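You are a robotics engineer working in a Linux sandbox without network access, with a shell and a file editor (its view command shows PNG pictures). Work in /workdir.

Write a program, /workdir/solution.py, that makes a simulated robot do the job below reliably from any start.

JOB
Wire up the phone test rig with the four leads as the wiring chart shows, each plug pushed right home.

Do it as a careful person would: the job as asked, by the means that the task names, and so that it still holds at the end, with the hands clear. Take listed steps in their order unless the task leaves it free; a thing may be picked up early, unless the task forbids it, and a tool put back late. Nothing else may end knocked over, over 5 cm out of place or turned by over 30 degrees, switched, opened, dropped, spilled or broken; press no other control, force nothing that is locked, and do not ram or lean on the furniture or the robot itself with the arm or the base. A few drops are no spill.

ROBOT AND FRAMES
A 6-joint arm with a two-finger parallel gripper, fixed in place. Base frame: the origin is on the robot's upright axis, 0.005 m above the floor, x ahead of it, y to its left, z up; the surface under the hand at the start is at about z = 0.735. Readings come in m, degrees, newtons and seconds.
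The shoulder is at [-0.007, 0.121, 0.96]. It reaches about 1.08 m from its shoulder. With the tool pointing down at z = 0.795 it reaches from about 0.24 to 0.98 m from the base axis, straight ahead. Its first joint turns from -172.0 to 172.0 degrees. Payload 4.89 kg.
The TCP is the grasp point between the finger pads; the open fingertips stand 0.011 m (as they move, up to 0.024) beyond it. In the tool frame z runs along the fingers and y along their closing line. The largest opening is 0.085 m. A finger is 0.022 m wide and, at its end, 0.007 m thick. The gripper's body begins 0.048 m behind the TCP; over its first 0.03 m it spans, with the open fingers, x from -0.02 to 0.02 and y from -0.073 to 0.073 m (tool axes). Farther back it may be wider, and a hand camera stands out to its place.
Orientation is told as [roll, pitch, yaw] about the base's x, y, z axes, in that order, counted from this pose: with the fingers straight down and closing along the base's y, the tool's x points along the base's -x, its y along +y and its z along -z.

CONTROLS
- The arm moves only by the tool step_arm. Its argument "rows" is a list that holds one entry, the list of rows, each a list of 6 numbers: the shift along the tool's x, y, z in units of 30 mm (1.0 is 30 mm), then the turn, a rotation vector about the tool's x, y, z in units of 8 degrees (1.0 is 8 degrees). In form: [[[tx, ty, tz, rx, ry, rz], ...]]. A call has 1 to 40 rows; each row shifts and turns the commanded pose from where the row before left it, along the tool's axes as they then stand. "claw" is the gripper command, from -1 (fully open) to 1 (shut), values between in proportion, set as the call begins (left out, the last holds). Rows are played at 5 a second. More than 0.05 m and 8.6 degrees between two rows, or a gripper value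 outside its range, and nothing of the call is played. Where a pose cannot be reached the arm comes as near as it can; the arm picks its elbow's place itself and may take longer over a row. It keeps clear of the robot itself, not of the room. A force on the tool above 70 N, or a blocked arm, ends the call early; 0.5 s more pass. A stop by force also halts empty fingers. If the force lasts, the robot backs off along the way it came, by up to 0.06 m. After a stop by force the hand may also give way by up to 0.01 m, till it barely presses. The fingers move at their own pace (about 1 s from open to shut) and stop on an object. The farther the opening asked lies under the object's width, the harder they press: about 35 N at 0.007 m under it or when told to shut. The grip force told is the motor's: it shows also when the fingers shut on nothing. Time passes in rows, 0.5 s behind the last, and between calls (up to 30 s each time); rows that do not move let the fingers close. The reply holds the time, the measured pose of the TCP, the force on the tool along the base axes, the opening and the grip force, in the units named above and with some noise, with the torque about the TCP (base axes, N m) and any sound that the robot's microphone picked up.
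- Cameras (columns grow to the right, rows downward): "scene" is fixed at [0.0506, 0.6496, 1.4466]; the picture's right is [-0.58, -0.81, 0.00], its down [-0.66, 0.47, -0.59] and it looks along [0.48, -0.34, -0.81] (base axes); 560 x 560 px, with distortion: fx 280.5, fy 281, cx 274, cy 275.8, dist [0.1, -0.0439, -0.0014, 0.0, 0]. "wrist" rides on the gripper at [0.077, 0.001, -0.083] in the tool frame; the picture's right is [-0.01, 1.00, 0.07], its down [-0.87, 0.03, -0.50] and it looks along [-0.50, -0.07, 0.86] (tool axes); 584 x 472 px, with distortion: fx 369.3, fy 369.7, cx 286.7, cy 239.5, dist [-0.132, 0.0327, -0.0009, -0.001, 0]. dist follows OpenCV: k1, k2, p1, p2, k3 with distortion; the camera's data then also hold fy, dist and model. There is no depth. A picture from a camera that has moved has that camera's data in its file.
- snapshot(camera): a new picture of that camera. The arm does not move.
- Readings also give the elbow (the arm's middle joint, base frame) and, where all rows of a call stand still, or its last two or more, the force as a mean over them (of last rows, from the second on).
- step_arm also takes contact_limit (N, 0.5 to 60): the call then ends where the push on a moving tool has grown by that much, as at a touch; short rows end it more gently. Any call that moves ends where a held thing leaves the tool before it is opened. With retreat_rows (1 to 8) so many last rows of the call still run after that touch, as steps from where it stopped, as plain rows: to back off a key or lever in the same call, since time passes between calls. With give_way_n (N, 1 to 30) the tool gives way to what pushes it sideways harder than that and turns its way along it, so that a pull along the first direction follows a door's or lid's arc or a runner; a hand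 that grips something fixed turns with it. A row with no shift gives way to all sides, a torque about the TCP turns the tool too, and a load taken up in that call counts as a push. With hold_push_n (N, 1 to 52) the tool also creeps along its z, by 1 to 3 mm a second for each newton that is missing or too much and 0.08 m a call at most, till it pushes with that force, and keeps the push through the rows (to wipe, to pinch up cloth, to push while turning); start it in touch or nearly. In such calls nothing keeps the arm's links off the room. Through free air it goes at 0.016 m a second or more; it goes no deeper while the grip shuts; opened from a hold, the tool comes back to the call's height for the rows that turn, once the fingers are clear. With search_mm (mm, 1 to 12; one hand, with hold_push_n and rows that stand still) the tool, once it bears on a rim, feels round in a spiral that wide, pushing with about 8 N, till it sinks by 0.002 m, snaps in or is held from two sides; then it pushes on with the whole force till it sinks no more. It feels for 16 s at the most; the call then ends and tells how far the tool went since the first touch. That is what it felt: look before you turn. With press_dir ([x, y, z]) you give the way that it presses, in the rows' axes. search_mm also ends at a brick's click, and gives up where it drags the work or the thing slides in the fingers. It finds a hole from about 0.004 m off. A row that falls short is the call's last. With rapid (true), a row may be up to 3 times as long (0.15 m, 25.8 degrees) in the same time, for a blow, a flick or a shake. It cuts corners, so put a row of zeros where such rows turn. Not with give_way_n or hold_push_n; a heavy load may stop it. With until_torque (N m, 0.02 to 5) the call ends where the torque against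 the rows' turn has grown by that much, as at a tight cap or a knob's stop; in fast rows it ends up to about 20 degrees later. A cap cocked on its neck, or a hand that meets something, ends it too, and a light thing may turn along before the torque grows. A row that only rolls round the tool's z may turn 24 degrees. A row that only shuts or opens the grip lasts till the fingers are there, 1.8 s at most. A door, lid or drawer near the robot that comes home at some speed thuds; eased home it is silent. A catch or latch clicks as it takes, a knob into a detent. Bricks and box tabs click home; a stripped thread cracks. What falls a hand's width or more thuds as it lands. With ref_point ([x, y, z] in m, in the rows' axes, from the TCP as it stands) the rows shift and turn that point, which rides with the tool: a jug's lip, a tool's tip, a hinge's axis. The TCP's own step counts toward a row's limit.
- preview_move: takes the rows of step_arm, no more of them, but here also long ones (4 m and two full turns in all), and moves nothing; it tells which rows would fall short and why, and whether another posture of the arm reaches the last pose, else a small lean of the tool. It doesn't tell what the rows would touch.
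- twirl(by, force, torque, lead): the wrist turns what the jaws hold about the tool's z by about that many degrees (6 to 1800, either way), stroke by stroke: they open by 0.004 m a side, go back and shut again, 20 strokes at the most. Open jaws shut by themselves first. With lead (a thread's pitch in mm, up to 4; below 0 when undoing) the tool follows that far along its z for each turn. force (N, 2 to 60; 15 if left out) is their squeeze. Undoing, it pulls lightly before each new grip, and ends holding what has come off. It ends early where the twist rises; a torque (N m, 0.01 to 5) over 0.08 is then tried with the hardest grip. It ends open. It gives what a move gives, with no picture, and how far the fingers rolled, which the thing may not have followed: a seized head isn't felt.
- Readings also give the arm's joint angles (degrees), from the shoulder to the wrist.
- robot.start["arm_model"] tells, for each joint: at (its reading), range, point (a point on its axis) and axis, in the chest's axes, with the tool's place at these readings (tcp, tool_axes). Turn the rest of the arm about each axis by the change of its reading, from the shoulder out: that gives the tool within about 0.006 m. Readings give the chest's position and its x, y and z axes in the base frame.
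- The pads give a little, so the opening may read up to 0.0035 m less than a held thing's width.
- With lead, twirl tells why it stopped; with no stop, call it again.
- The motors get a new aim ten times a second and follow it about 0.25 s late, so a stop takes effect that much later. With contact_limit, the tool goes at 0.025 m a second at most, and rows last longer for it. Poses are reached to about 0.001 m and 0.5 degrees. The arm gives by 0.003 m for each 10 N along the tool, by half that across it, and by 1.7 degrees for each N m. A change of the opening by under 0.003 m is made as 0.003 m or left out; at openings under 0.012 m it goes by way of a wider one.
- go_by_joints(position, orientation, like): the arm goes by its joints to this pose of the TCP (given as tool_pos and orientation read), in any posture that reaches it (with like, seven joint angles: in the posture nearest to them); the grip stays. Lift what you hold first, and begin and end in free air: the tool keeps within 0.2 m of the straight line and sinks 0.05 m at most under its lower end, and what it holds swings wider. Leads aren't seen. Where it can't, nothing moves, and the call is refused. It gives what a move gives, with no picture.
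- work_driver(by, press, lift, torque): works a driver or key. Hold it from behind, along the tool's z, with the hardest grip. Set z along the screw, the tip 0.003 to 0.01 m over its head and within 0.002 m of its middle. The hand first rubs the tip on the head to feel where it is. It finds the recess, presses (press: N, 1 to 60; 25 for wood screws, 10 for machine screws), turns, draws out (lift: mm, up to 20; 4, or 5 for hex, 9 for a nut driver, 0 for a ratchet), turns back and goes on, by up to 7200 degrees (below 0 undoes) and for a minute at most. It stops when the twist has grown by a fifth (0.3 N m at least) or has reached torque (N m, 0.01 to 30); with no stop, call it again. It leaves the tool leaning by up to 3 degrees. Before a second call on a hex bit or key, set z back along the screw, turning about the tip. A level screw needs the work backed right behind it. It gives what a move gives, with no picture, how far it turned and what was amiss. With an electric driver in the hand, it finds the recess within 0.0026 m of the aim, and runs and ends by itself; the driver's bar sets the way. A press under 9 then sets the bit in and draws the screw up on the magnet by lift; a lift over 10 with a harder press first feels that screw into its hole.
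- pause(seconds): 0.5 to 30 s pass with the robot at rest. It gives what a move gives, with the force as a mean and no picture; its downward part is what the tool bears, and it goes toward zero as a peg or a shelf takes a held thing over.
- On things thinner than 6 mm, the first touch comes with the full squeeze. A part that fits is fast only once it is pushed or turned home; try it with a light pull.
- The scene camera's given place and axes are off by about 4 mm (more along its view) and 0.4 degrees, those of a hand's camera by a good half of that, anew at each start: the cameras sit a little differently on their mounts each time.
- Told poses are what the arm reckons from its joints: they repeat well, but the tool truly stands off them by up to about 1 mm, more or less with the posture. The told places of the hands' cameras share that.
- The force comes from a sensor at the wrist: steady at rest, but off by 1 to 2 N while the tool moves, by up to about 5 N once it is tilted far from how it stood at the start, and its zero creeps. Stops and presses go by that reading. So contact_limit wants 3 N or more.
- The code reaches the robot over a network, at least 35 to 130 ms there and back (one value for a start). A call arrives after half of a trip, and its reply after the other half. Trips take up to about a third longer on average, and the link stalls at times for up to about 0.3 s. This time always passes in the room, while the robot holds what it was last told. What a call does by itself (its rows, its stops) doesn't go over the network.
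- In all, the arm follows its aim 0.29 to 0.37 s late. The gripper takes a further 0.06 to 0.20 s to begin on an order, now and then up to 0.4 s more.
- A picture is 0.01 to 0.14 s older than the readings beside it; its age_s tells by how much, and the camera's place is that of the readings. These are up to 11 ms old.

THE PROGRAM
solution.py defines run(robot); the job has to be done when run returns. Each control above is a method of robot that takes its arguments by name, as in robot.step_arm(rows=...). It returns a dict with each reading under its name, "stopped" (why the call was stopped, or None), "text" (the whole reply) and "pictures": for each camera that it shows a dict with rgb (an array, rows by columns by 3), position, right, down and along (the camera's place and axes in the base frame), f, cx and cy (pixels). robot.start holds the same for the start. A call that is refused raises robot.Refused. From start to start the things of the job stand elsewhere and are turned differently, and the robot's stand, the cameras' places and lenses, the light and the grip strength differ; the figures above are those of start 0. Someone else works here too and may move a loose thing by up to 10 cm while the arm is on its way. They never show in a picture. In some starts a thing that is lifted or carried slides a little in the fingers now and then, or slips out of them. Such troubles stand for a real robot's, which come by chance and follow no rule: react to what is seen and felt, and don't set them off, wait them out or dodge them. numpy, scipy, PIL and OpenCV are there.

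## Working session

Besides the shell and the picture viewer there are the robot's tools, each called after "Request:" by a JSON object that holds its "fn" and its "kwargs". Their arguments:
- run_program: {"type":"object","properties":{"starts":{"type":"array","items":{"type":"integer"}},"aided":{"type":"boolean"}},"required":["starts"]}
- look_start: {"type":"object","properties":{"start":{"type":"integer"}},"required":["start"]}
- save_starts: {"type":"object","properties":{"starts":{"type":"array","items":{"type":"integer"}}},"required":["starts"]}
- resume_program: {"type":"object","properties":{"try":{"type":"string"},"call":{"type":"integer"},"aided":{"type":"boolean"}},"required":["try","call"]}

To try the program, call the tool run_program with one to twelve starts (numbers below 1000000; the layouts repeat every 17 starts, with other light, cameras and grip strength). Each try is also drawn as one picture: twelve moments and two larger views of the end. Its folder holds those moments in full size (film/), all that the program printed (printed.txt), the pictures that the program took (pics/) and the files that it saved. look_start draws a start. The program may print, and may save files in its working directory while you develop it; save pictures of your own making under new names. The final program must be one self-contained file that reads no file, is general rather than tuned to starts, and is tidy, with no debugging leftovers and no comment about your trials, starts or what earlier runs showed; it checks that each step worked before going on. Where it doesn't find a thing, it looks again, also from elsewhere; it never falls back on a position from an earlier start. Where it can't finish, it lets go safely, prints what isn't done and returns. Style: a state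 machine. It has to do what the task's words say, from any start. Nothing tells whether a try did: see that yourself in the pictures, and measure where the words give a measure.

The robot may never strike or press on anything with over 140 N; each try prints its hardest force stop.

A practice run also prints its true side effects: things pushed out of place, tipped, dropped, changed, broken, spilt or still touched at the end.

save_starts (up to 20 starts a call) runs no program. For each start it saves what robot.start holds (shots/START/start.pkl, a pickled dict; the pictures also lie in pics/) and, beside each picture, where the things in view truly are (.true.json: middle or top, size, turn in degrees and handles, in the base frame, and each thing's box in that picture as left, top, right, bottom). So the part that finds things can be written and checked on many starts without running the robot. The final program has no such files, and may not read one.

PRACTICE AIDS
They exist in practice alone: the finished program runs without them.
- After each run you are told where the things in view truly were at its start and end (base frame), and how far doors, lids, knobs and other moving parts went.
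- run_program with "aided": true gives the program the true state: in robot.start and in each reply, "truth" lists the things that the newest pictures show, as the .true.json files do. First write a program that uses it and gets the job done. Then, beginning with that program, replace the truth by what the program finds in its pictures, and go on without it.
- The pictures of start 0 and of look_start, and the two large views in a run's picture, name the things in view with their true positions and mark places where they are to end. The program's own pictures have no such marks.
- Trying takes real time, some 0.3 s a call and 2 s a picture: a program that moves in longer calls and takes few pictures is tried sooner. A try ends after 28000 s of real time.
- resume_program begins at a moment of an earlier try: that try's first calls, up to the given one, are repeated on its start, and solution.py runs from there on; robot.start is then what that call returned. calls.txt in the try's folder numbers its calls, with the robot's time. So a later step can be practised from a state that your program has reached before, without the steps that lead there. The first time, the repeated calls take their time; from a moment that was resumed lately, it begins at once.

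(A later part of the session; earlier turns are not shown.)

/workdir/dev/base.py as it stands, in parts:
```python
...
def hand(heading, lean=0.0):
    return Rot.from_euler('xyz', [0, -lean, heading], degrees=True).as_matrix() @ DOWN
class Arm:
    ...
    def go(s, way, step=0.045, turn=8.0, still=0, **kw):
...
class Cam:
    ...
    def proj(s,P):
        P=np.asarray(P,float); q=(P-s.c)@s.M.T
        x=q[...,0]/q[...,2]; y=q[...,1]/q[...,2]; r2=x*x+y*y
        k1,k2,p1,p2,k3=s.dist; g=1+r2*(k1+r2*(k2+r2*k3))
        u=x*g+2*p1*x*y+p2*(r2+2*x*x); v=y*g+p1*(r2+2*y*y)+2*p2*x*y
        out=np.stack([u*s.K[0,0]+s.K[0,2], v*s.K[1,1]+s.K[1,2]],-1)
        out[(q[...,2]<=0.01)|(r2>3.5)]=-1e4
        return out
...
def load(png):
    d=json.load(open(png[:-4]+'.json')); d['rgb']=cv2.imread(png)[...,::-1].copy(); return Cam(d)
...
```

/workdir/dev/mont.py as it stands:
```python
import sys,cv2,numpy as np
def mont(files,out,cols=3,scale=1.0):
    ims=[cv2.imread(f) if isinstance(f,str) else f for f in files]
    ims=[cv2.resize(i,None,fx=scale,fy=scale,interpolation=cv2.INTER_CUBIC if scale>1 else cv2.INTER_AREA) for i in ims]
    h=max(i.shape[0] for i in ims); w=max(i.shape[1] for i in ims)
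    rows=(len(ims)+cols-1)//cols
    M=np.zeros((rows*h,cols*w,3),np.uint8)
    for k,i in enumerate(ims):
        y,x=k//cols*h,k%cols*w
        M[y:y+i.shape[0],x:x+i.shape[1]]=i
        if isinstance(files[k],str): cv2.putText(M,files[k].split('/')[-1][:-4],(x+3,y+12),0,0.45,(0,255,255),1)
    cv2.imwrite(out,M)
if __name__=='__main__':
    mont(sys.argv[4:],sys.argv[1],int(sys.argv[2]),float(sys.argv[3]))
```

View /workdir/v/a.png

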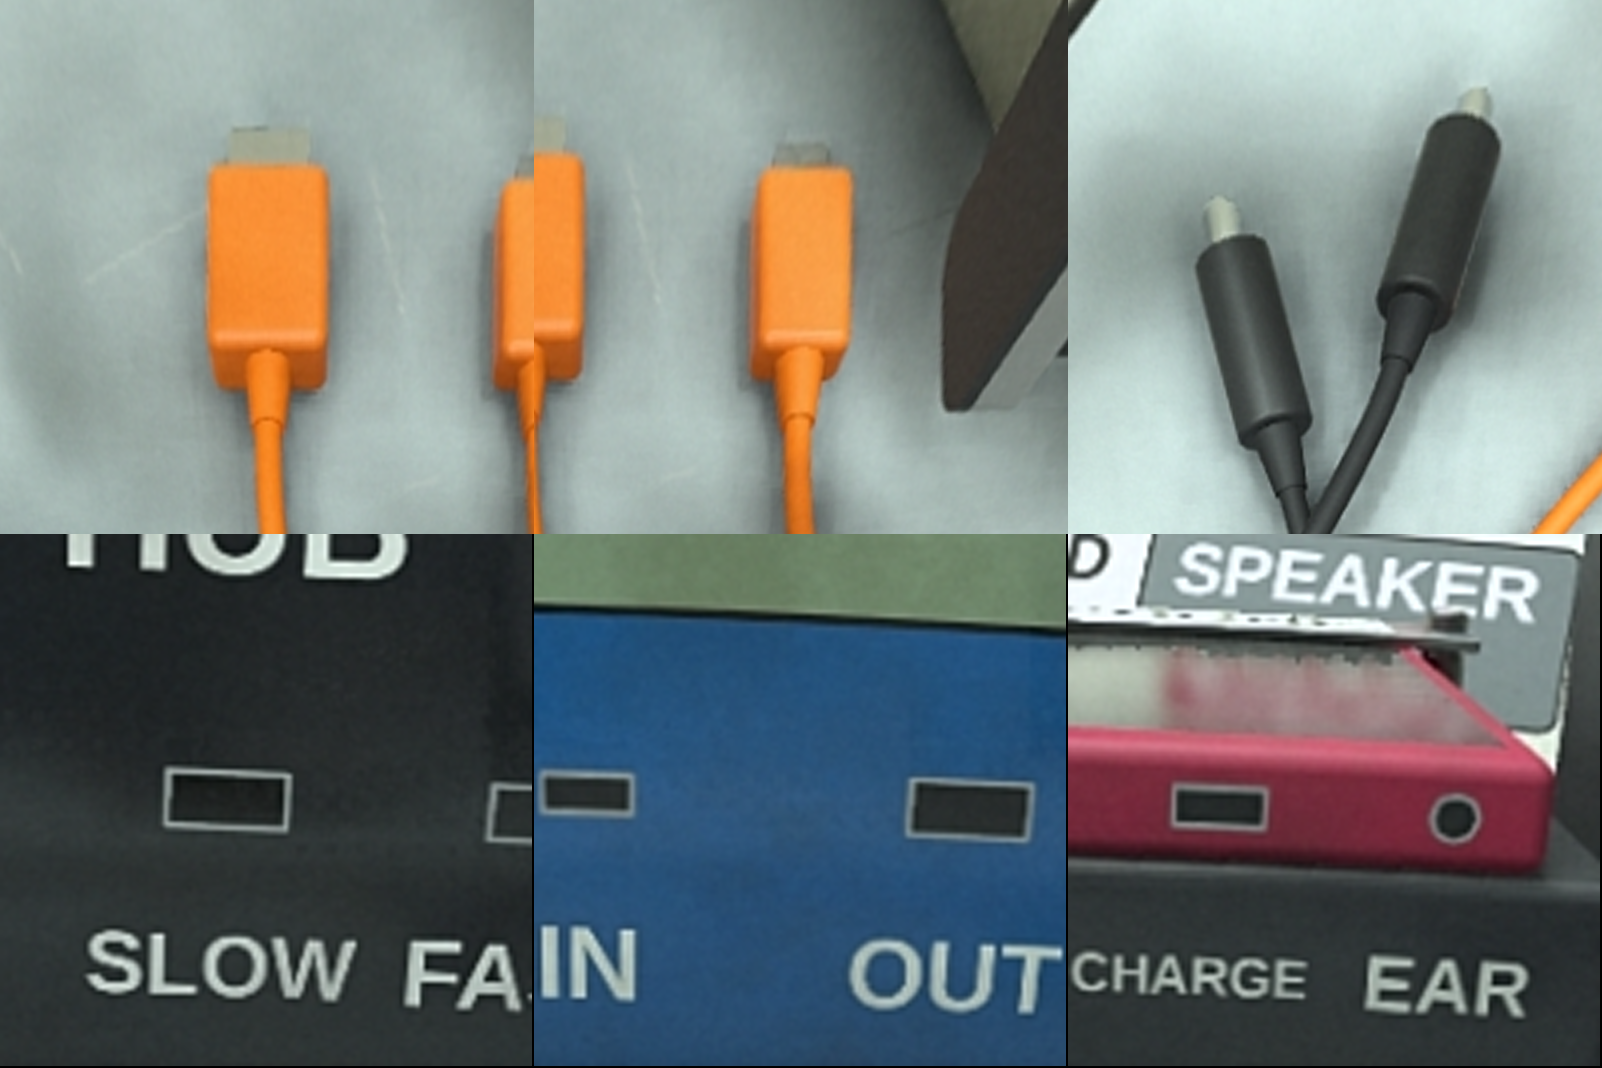

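View /workdir/runs/002_start0/film.png

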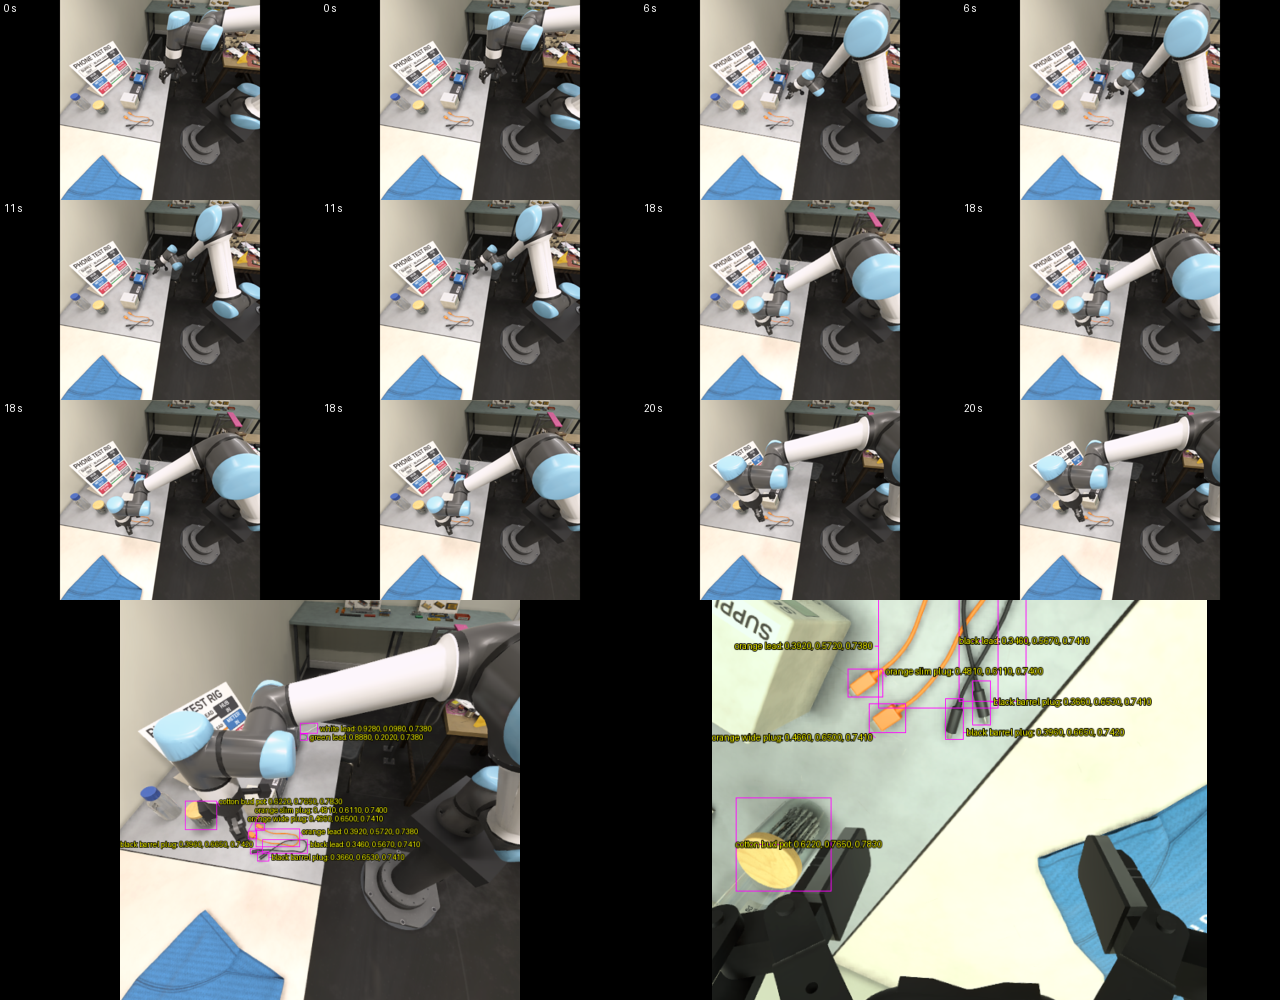

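```bash
cd /workdir
cat > dev/exp.py <<'EOF'
Z=np.array([0,0,1.])
def unit(h): return np.array([np.cos(np.radians(h)),np.sin(np.radians(h)),0])
def claw(w): return float(1-2*w/0.085)
def show(tag,a):
    r=a.last
    extra=[l for l in r['text'].split('\n') if l.split(':')[0] not in ('t','tool_pos','orientation','force','wrist_torque','gripper_width','grasp_force','joint angles','elbow',"joints allow a turn about the tool's z of",'chest position','chest axes')]
    print(tag,r['t'],r['tool_pos'],'err',np.round((np.array(r['tool_pos'])-a.p)*1000,1),r['orientation'],'F',r['force'],'T',r['wrist_torque'],r['gripper_width'],r['grasp_force'],r['stopped'],extra)
def tip(p,R): return (np.array(p)-0.024*R[:,2],R)
def plugs(r,name): return [(t['centre'],t['yaw'],t['tilt'],t['foot_top_z']) for t in r['truth'] if name in t['name'] and 'plug' in t['name']]
EOF
cat dev/base.py dev/exp.py > solution.py; cat >> solution.py <<'EOF'
def run(robot):
    a=Arm(robot)
    c=np.array([0.366,0.653,0.735]); h=95; R=hand(h,20)
    a.go([tip(c+0.2*Z,R),tip(c+0.04*Z,R)],claw=claw(0.026)); show('hover',a)
    robot.snapshot(camera='wrist')
    a.go([tip(c+0.009*Z,R)],step=0.01); show('low',a)
    a.go([(a.p,a.R)],still=2); show('still',a)
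    robot.snapshot(camera='wrist')
    a.go([tip(c-0.005*Z,R)],step=0.001,contact_limit=3); show('touch',a)
    a.go([(a.p,a.R)],still=2); show('still',a)
    for i in range(4):
        a.go([(a.p+0.0005*Z,a.R)],still=2); show('up',a)
    a.go([(a.p,a.R)],claw=1); show('shut',a)
    robot.snapshot(camera='wrist')
    for i in range(4):
        a.go([(a.p+0.11*Z-0.02*unit(h),a.R)],step=0.02); show('lift',a)
        r=robot.snapshot(camera='scene'); print(plugs(r,'black'))
    robot.snapshot(camera='wrist')
    H=44.1; n=unit(H); t=unit(H-90); S=np.array([0.5068,0.5241,0.773]); R=hand(H,20)
    a.go([tip(S-0.07*n+0.07*t+0.40*Z,R)],step=0.02,still=5); show('over',a)
    r=robot.snapshot(camera='scene'); print(plugs(r,'black'))
    robot.snapshot(camera='wrist')
    for dn,dt,dz in ((-0.07,0.07,0.32),(-0.12,0.06,0.24),(-0.12,0.03,0.14),(-0.07,0.0,0.05),(-0.035,0,0)):
        a.go([tip(S+dn*n+dt*t+dz*Z,R)],step=0.02); show('lay',a)
        r=robot.snapshot(camera='scene'); print(plugs(r,'black'))
    r=robot.snapshot(camera='wrist'); print(plugs(r,'black'))
    a.go([(a.p+0.025*n,a.R)],step=0.001,contact_limit=5); show('push',a)
    r=robot.snapshot(camera='wrist'); print(plugs(r,'black'))
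    a.last=robot.step_arm(rows=[[[0]*6]*5],hold_push_n=25,search_mm=3,press_dir=list(map(float,a.R.T@n))); show('search',a)
    r=robot.snapshot(camera='wrist'); print(plugs(r,'black'))
EOF
```

```text
(no output)
```

Request:
{"fn": "run_program", "kwargs": {"starts": [0], "aided": true}}

```text
start 0: the program ran to its end; ended at 52 s after 40 calls; force stops 0; side effects: rig black lead b is still touched; picture: runs/003_start0/film.png
truly, at the start (base frame, m): black lead middle [0.346, 0.567, 0.741]; black barrel plug middle [0.396, 0.665, 0.742], turned -26.0 degrees; black barrel plug middle [0.366, 0.653, 0.741], turned 5.0 degrees; orange lead middle [0.392, 0.572, 0.738]; orange wide plug middle [0.466, 0.65, 0.741], turned -68.0 degrees; orange slim plug middle [0.481, 0.611, 0.74], turned -68.0 degrees; white lead middle [0.928, 0.098, 0.738]; green lead middle [0.888, 0.202, 0.738]; green jack plug middle [0.934, 0.302, 0.74], turned -64.0 degrees
truly, at the end (base frame, m): black lead middle [0.414, 0.46, 0.747]; black barrel plug middle [0.502, 0.419, 0.741], turned -119.0 degrees; black barrel plug middle [0.496, 0.515, 0.775], turned -46.0 degrees; orange lead middle [0.392, 0.572, 0.738]; orange wide plug middle [0.467, 0.65, 0.741], turned -67.0 degrees; orange slim plug middle [0.481, 0.611, 0.74], turned -68.0 degrees; white lead middle [0.928, 0.098, 0.738]; green lead middle [0.888, 0.202, 0.738]; green jack plug middle [0.934, 0.302, 0.74], turned -64.0 degrees; cotton bud pot middle [0.622, 0.765, 0.783], turned 112.0 degrees; cleaning alcohol bottle middle [0.742, 0.865, 0.806], turned 169.0 degrees; wiring chart middle [0.935, 0.583, 0.867], turned -65.0 degrees
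2, 0.842], 163.0, 1, [0.82, 0.865]), ([0.507, 0.425, 1.169], -49.0, 90, [1.162, 1.176])]
lay 31.2 [0.5016, 0.4186, 1.1158] err [ 2.2 -0.8  0.2] [0.1, -20.1, 44.1] F [0.2, -0.8, -0.1] T [0.11, 0.03, 0.07] 0.0115 34.7 None []
[([0.449, 0.381, 0.76], 166.0, 4, [0.737, 0.784]), ([0.508, 0.425, 1.089], -49.0, 90, [1.082, 1.096])]
lay 33.0 [0.4579, 0.3908, 1.0362] err [ 1.4 -1.   0.6] [0.1, -20.1, 44.1] F [0.6, -0.7, 0.2] T [0.07, 0.11, 0.07] 0.0115 35.2 None []
[([0.438, 0.374, 0.752], 130.0, 44, [0.731, 0.773]), ([0.464, 0.397, 1.01], -49.0, 90, [1.003, 1.017])]
lay 35.1 [0.4366, 0.4121, 0.9357] err [ 1.  -1.2  0.1] [0.1, -20.0, 44.1] F [0.3, -0.8, 0.4] T [0.08, 0.05, 0.08] 0.0115 34.4 None []
[([0.441, 0.393, 0.745], 11.0, 71, [0.732, 0.759]), ([0.443, 0.418, 0.91], -49.0, 90, [0.903, 0.916])]
lay 37.2 [0.4519, 0.4684, 0.8455] err [ 1.3 -1.3 -0.1] [0.1, -20.1, 44.1] F [-0.1, -0.9, 0.2] T [0.09, 0.0, 0.07] 0.0115 34.5 None []
[([0.479, 0.414, 0.741], -109.0, 90, [0.733, 0.749]), ([0.458, 0.474, 0.819], -49.0, 90, [0.812, 0.826])]
lay 38.9 [0.4768, 0.4927, 0.7958] err [ 1.  -1.3  0.2] [0.1, -20.0, 44.1] F [0.3, -0.5, 0.3] T [0.04, 0.06, 0.07] 0.0115 34.9 None []
[([0.49, 0.416, 0.741], -113.0, 90, [0.735, 0.747]), ([0.483, 0.498, 0.769], -49.0, 90, [0.763, 0.776])]
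[([0.49, 0.416, 0.741], -113.0, 90, [0.735, 0.747]), ([0.483, 0.498, 0.769], -49.0, 90, [0.763, 0.776])]
push 42.6 [0.4851, 0.5002, 0.7961] err [0. 0. 0.] [0.1, -20.0, 44.1] F [-0.3, -1.4, 0.4] T [0.09, 0.04, 0.07] 0.0115 35.0 stopped in row 14: the force on the tool changed by as much as was asked; the commanded pose now lies on the row's line, as far along as the tool got ["stopped in row 14: the force on the tool changed by as much as was asked; the commanded pose now lies on the row's line, as far along as the tool got"]
[([0.496, 0.418, 0.741], -116.0, 90, [0.735, 0.747]), ([0.491, 0.506, 0.77], -49.0, 90, [0.763, 0.777])]
search 52.0 [0.4925, 0.5109, 0.8008] err [ 7.4 10.7  4.7] [0.1, -13.0, 44.0] F [-1.0, -1.8, -0.8] T [0.03, 0.07, 0.04] 0.0115 34.8 stopped in row 5: it sank and bears again, or is held from two sides; the commanded pose is now the measured one ['mean force: [-6.12, -7.04, 1.03]', 'the tool went since the first touch: [0.0072, 0.0104, 0.0045]', 'heard: snap', 'stopped in row 5: it sank and bears again, or is held from two sides; the commanded pose is now the measured one']
[([0.502, 0.419, 0.741], -119.0, 90, [0.735, 0.747]), ([0.496, 0.515, 0.775], -46.0, 91, [0.768, 0.782])]
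```

```bash
cd /workdir; head -20 runs/003_start0/printed.txt | cut -c1-190; ls runs/003_start0/pics | grep png | tr '\n' ' '; python3 dev/mont.py v/a.png 3 1 $(ls runs/003_start0/pics/*wrist.png | tail -n +2) $(ls runs/003_start0/pics/*scene.png | tail -1)
```

```text
hover 4.1 [0.3673, 0.645, 0.7974] err [ 0.6  0.2 -0.2] [-0.2, -20.1, 95.1] F [-0.1, -0.6, 0.8] T [0.04, -0.02, 0.0] 0.0255 0.1 None []
low 5.8 [0.3673, 0.6452, 0.7679] err [0.6 0.4 1.3] [-0.3, -20.1, 95.1] F [-0.5, -1.3, 2.7] T [0.07, -0.03, 0.0] 0.0255 0.1 None []
still 7.1 [0.3672, 0.645, 0.7674] err [0.5 0.2 0.8] [-0.2, -20.1, 95.1] F [-0.5, -1.1, 2.6] T [0.08, -0.04, -0.01] 0.0255 0.0 None ['mean force: [-0.53, -1.27, 2.75]']
touch 8.9 [0.367, 0.6444, 0.7658] err [0. 0. 0.] [-0.2, -20.0, 95.1] F [-0.1, -1.0, 1.6] T [0.06, -0.04, 0.01] 0.0255 0.0 stopped in row 5: the force on the tool changed by as much as was as
still 10.2 [0.3671, 0.6444, 0.766] err [0.1 0.  0.2] [-0.2, -20.1, 95.1] F [-0.1, -0.7, 1.5] T [0.04, -0.05, 0.01] 0.0255 0.1 None ['mean force: [-0.06, -0.87, 1.49]']
up 11.5 [0.3671, 0.6444, 0.766] err [ 0.1  0.  -0.3] [-0.2, -20.1, 95.1] F [0.0, -0.7, 1.6] T [0.03, -0.03, 0.01] 0.0255 0.2 None ['mean force: [-0.03, -0.78, 1.47]']
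up 12.9 [0.367, 0.6444, 0.7673] err [0.  0.  0.5] [-0.2, -20.1, 95.1] F [0.1, -1.0, 1.2] T [0.09, -0.02, -0.01] 0.0255 0.1 None ['mean force: [0.08, -0.99, 1.07]']
up 14.2 [0.367, 0.6444, 0.7673] err [0. 0. 0.] [-0.2, -20.1, 95.1] F [0.1, -0.9, 1.1] T [0.09, -0.02, -0.01] 0.0255 0.1 None ['mean force: [0.05, -1.01, 1.08]']
up 15.6 [0.3673, 0.6443, 0.7683] err [ 0.3 -0.1  0.5] [-0.2, -20.1, 95.1] F [0.0, -1.1, 0.8] T [0.11, -0.03, -0.03] 0.0255 0.0 None ['mean force: [-0.03, -0.9, 0.7]']
shut 17.1 [0.3668, 0.6446, 0.7673] err [-0.2  0.2 -0.5] [-0.2, -20.1, 95.1] F [0.0, -0.9, 0.7] T [0.07, -0.03, -0.01] 0.0115 35.1 None ['mean force: [0.03, -0.78, 0.67]']
lift 19.2 [0.3697, 0.6246, 0.8782] err [1.  0.1 0.4] [-0.2, -20.1, 95.1] F [-0.1, -0.7, 0.4] T [0.07, -0.02, -0.02] 0.0115 34.6 None []
[([0.397, 0.632, 0.746], -66.0, 66, [0.73, 0.762]), ([0.369, 0.633, 0.852], 2.0, 90, [0.845, 0.859])]
lift 21.2 [0.3712, 0.6044, 0.9876] err [ 0.7 -0.2 -0.2] [-0.2, -20.1, 95.1] F [-0.1, -0.3, -0.1] T [0.07, -0.01, -0.02] 0.0115 34.7 None []
[([0.402, 0.612, 0.753], -154.0, 39, [0.731, 0.776]), ([0.371, 0.613, 0.962], 2.0, 90, [0.955, 0.969])]
lift 23.3 [0.374, 0.5842, 1.0982] err [ 1.8 -0.4  0.4] [-0.2, -20.1, 95.1] F [0.0, -1.0, 0.5] T [0.1, -0.01, -0.04] 0.0115 34.8 None []
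[([0.375, 0.475, 0.795], 9.0, 11, [0.771, 0.819]), ([0.373, 0.593, 1.072], 2.0, 90, [1.065, 1.079])]
lift 25.4 [0.3761, 0.5636, 1.2086] err [ 2.1 -1.1  0.8] [-0.2, -20.1, 95.1] F [0.5, -0.6, 0.5] T [0.06, 0.06, 0.01] 0.0115 34.7 None []
[([0.372, 0.505, 0.854], -144.0, 4, [0.831, 0.878]), ([0.375, 0.573, 1.182], 2.0, 90, [1.175, 1.189])]
over 29.4 [0.5015, 0.4186, 1.1958] err [ 2.1 -0.8  0.2] [0.1, -20.0, 44.1] F [-0.3, -0.2, 0.3] T [0.01, -0.01, 0.01] 0.0115 35.0 None ['mean force: [-0.02, -0.39, 0.22]']
[([0.437, 0.402, 0.842], 163.0, 1, [0.82, 0.865]), ([0.507, 0.425, 1.169], -49.0, 90, [1.162, 1.176])]
000_scene.png 000_wrist.png 002_wrist.png 006_wrist.png 016_wrist.png 018_scene.png 020_scene.png 022_scene.png 024_scene.png 025_wrist.png 027_scene.png 028_wrist.png 030_scene.png 032_scene.png 034_scene.png 036_scene.png 038_scene.png 039_wrist.png 041_wrist.png 044_wrist.png 
```

View /workdir/v/a.png

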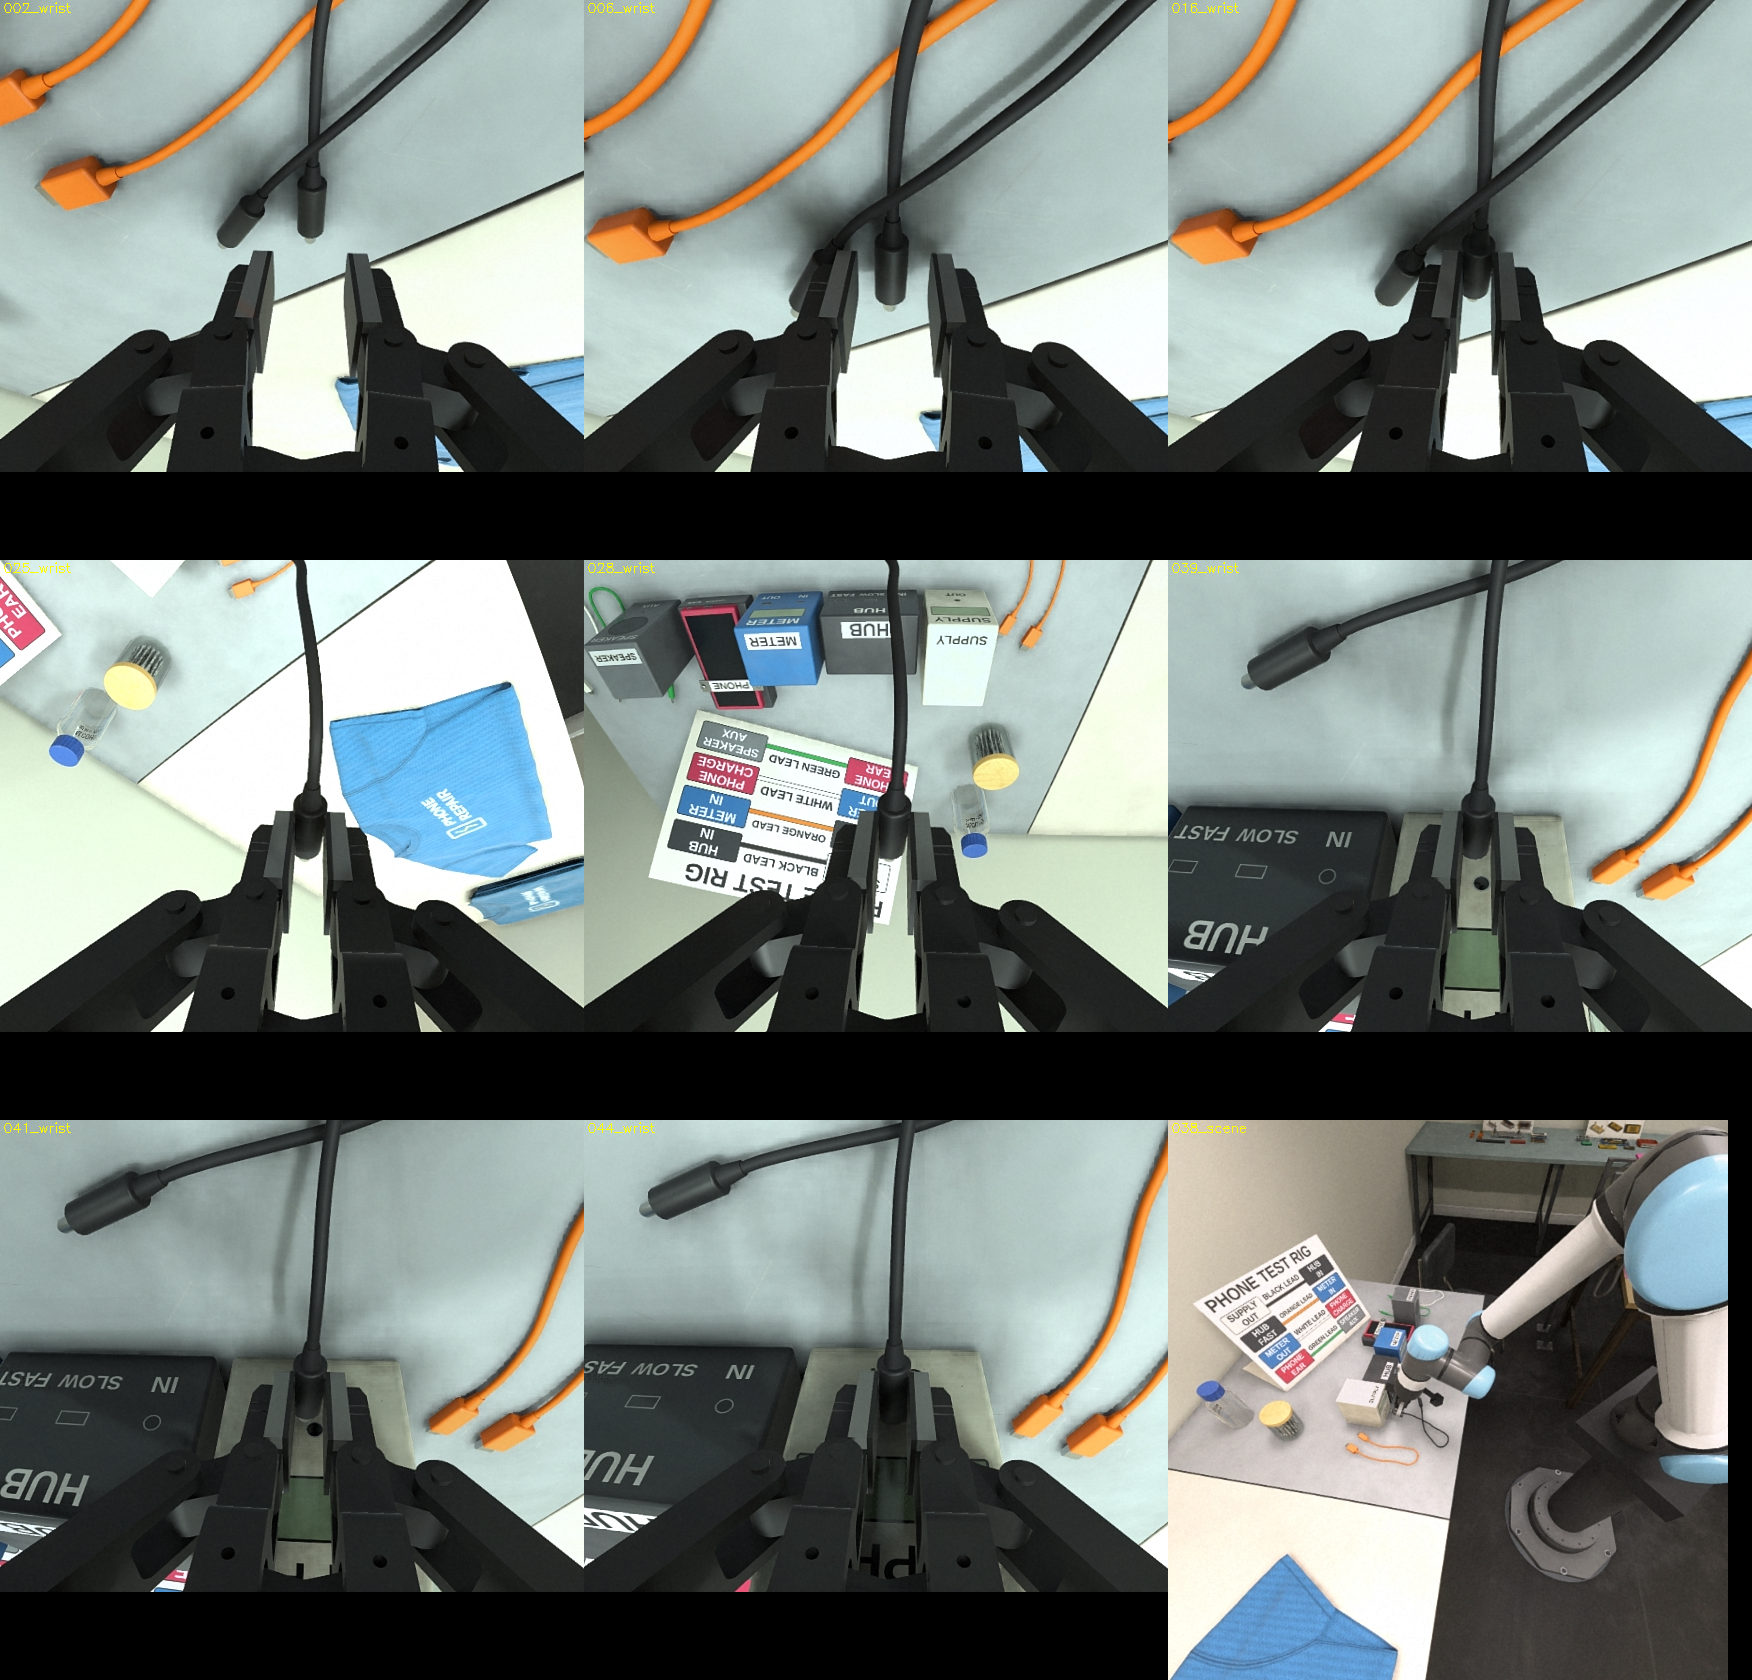

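Request:
{"fn": "save_starts", "kwargs": {"starts": [17,18,19,20,21,22,23,24,25,26,27,28,29,30,31,32,33,34,39,56]}}

```text
shots/17: start.pkl, pics/000_scene.true.json, pics/000_wrist.true.json
shots/18: start.pkl, pics/000_scene.true.json, pics/000_wrist.true.json
shots/19: start.pkl, pics/000_scene.true.json, pics/000_wrist.true.json
shots/20: start.pkl, pics/000_scene.true.json, pics/000_wrist.true.json
shots/21: start.pkl, pics/000_scene.true.json, pics/000_wrist.true.json
shots/22: start.pkl, pics/000_scene.true.json, pics/000_wrist.true.json
shots/23: start.pkl, pics/000_scene.true.json, pics/000_wrist.true.json
shots/24: start.pkl, pics/000_scene.true.json, pics/000_wrist.true.json
shots/25: start.pkl, pics/000_scene.true.json, pics/000_wrist.true.json
shots/26: start.pkl, pics/000_scene.true.json, pics/000_wrist.true.json
shots/27: start.pkl, pics/000_scene.true.json, pics/000_wrist.true.json
shots/28: start.pkl, pics/000_scene.true.json, pics/000_wrist.true.json
shots/29: start.pkl, pics/000_scene.true.json, pics/000_wrist.true.json
shots/30: start.pkl, pics/000_scene.true.json, pics/000_wrist.true.json
shots/31: start.pkl, pics/000_scene.true.json, pics/000_wrist.true.json
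shots/32: start.pkl, pics/000_scene.true.json, pics/000_wrist.true.json
shots/33: start.pkl, pics/000_scene.true.json, pics/000_wrist.true.json
shots/34: start.pkl, pics/000_scene.true.json, pics/000_wrist.true.json
shots/39: start.pkl, pics/000_scene.true.json, pics/000_wrist.true.json
shots/56: start.pkl, pics/000_scene.true.json, pics/000_wrist.true.json
```

```bash
cd /workdir; python3 -c "
import pickle, numpy as np, cv2, json
for s in [0,17,34,1,18,2,19,4,21,5,22,39,56,13,30,15,32]:
    d=pickle.load(open(f'shots/{s}/start.pkl','rb'))
    T={}
    for c in ('scene','wrist'):
        for t in json.load(open(f'shots/{s}/pics/000_{c}.true.json'))['things']:
            T[(t['name'],tuple(t['centre']))]=t
    print(s,d['tool_pos'],d['pictures']['wrist']['rgb'].shape,' '.join('%s%s'%(k[0][:2],k[1]) for k in T if 'lead' in k[0]))
"
python3 dev/mont.py v/a.png 4 0.8 $(for s in 17 34 19 21 22 39 56 30 32 26 27 33; do echo shots/$s/pics/000_scene.png; done)
```

```text
0 [0.3767, 0.3282, 1.0357] (472, 584, 3) bl(0.346, 0.567, 0.741) or(0.392, 0.572, 0.738) wh(0.928, 0.098, 0.738) gr(0.888, 0.202, 0.738)
17 [0.5552, 0.0758, 1.1029] (472, 584, 3) bl(0.346, 0.569, 0.741) or(0.392, 0.572, 0.738) wh(0.924, 0.102, 0.738) gr(0.888, 0.202, 0.738)
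34 [0.4474, 0.3114, 1.0801] (472, 584, 3) bl(0.346, 0.569, 0.741) or(0.392, 0.572, 0.738) wh(0.924, 0.1, 0.738) gr(0.887, 0.202, 0.738)
1 [0.2353, 0.4818, 1.1296] (472, 584, 3) bl(0.334, 0.703, 0.734) or(0.268, 0.465, 0.734) wh(0.883, 0.148, 0.734) gr(0.737, 0.135, 0.734)
18 [0.5649, 0.128, 1.0263] (472, 584, 3) bl(0.333, 0.702, 0.734) or(0.268, 0.465, 0.734) wh(0.883, 0.148, 0.734) gr(0.736, 0.135, 0.734)
2 [0.5207, 0.209, 1.0974] (472, 584, 3) bl(0.524, 0.552, 0.74) or(0.681, 0.503, 0.742) wh(0.982, -0.091, 0.739) gr(0.94, -0.015, 0.741)
19 [0.5027, 0.3379, 1.1301] (472, 584, 3) bl(0.523, 0.552, 0.74) or(0.681, 0.504, 0.742) wh(0.983, -0.088, 0.739) gr(0.941, -0.014, 0.741)
4 [0.1199, 0.5581, 1.1182] (472, 584, 3) bl(0.139, 0.527, 0.74) or(0.483, 0.525, 0.741) wh(0.752, 0.159, 0.739) gr(0.655, -0.024, 0.739)
21 [0.618, -0.0453, 1.0791] (472, 584, 3) bl(0.139, 0.527, 0.74) or(0.486, 0.53, 0.741) wh(0.756, 0.163, 0.739) gr(0.655, -0.024, 0.739)
5 [0.641, 0.0693, 1.1248] (472, 584, 3) bl(0.418, 0.576, 0.737) or(0.554, 0.569, 0.738) wh(0.758, -0.082, 0.737) gr(0.848, 0.182, 0.789)
22 [0.5398, 0.0896, 1.0289] (472, 584, 3) bl(0.417, 0.576, 0.737) or(0.554, 0.569, 0.738) wh(0.758, -0.082, 0.737) gr(0.851, 0.186, 0.787)
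39 [0.6193, 0.1475, 1.0983] (472, 584, 3) bl(0.417, 0.576, 0.737) or(0.554, 0.569, 0.738) wh(0.758, -0.081, 0.737) gr(0.849, 0.185, 0.788)
56 [0.5591, 0.0416, 1.0687] (472, 584, 3) bl(0.418, 0.576, 0.737) or(0.554, 0.569, 0.738) wh(0.758, -0.082, 0.737) gr(0.866, 0.197, 0.77)
13 [0.5604, 0.0161, 1.0629] (472, 584, 3) bl(0.409, 0.64, 0.736) or(0.27, 0.502, 0.735) wh(0.865, 0.137, 0.735) gr(0.849, 0.322, 0.736)
30 [0.1212, 0.4241, 1.0559] (472, 584, 3) bl(0.409, 0.64, 0.736) or(0.269, 0.498, 0.735) wh(0.867, 0.133, 0.735) gr(0.853, 0.324, 0.736)
15 [0.6207, 0.0847, 1.1294] (472, 584, 3) bl(0.23, 0.629, 0.741) or(0.466, 0.607, 0.752) wh(0.873, 0.088, 0.737) gr(0.756, 0.243, 0.74)
32 [0.404, 0.4707, 1.0509] (472, 584, 3) bl(0.229, 0.629, 0.741) or(0.466, 0.607, 0.752) wh(0.873, 0.089, 0.737) gr(0.756, 0.244, 0.741)
```

View /workdir/v/a.png

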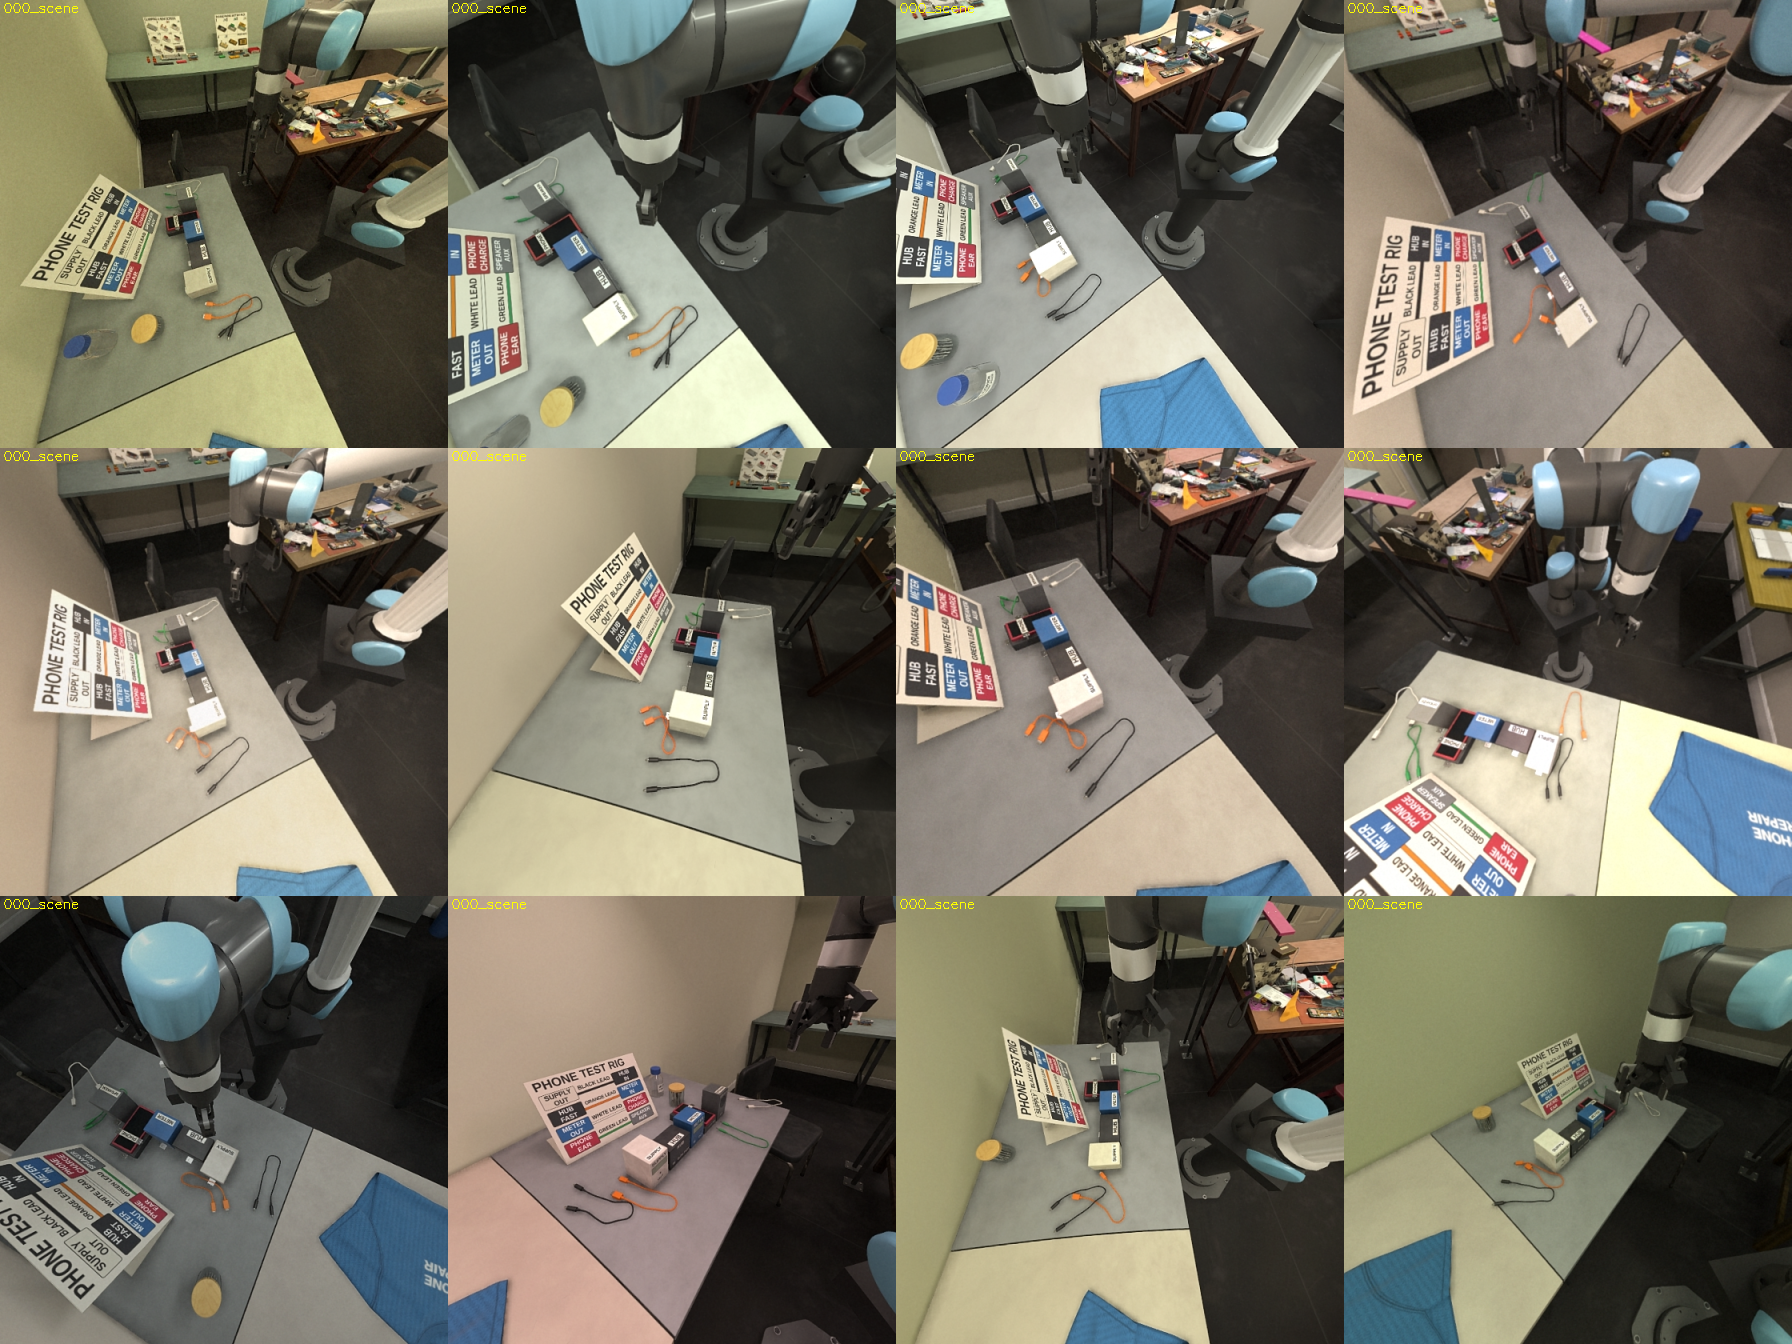

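```bash
cd /workdir; python3 -c "
import sys; sys.path.insert(0,'dev')
from base import *
from exp import *
from mont import mont
P='runs/002_start0/pics/%03d_wrist.png'
H=44.1; n=unit(H); t=unit(H-90); O=np.array([0.5068,0.5241,0.735])
def grid(im,us,vs):
    for k in range(int(us[0]*100),int(us[-1]*100)+1):
        x=int(np.interp(k/100,us,np.arange(len(us))))
        cv2.line(im,(x,0),(x,8 if k%5 else 20),(0,255,255),1)
        if k%2==0: cv2.putText(im,str(k),(x+1,30),0,0.35,(0,255,255))
    for k in range(int(vs[-1]*100),int(vs[0]*100)+1):
        y=int(np.interp(-k/100,-vs,np.arange(len(vs))))
        cv2.line(im,(0,y),(10,y),(0,255,255),1); cv2.putText(im,str(k),(12,y+3),0,0.35,(0,255,255))
    return im
def view(c,us,vs,f):
    u,v=np.meshgrid(us,vs); m=c.proj(f(u[...,None],v[...,None])).astype(np.float32)
    return grid(cv2.remap(c.rgb[...,::-1].copy(),m[...,0],m[...,1],cv2.INTER_CUBIC),us,vs)
us=np.arange(-0.06,0.48,1/3000)
c=load('runs/003_start0/pics/028_wrist.png')
ims=[view(load(P%2),us,np.arange(0.12,-0.01,-1/3000),lambda u,v:O+u*t+v*Z)]
ims+=[view(c,us,np.arange(0.16,-0.02,-1/3000),lambda u,v:O+u*t+v*n+z*Z) for z in (0.1,0.045)]
cv2.imwrite('v/a.png',np.vstack(ims))
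print((c.c-O)@t,(c.c-O)@n,(c.c-O)[2])
"
```

```text
Traceback (most recent call last):
  File "<string>", line 4, in <module>
    from exp import *
  File "/workdir/dev/exp.py", line 1, in <module>
    Z=np.array([0,0,1.])
      ^^
NameError: name 'np' is not defined
```

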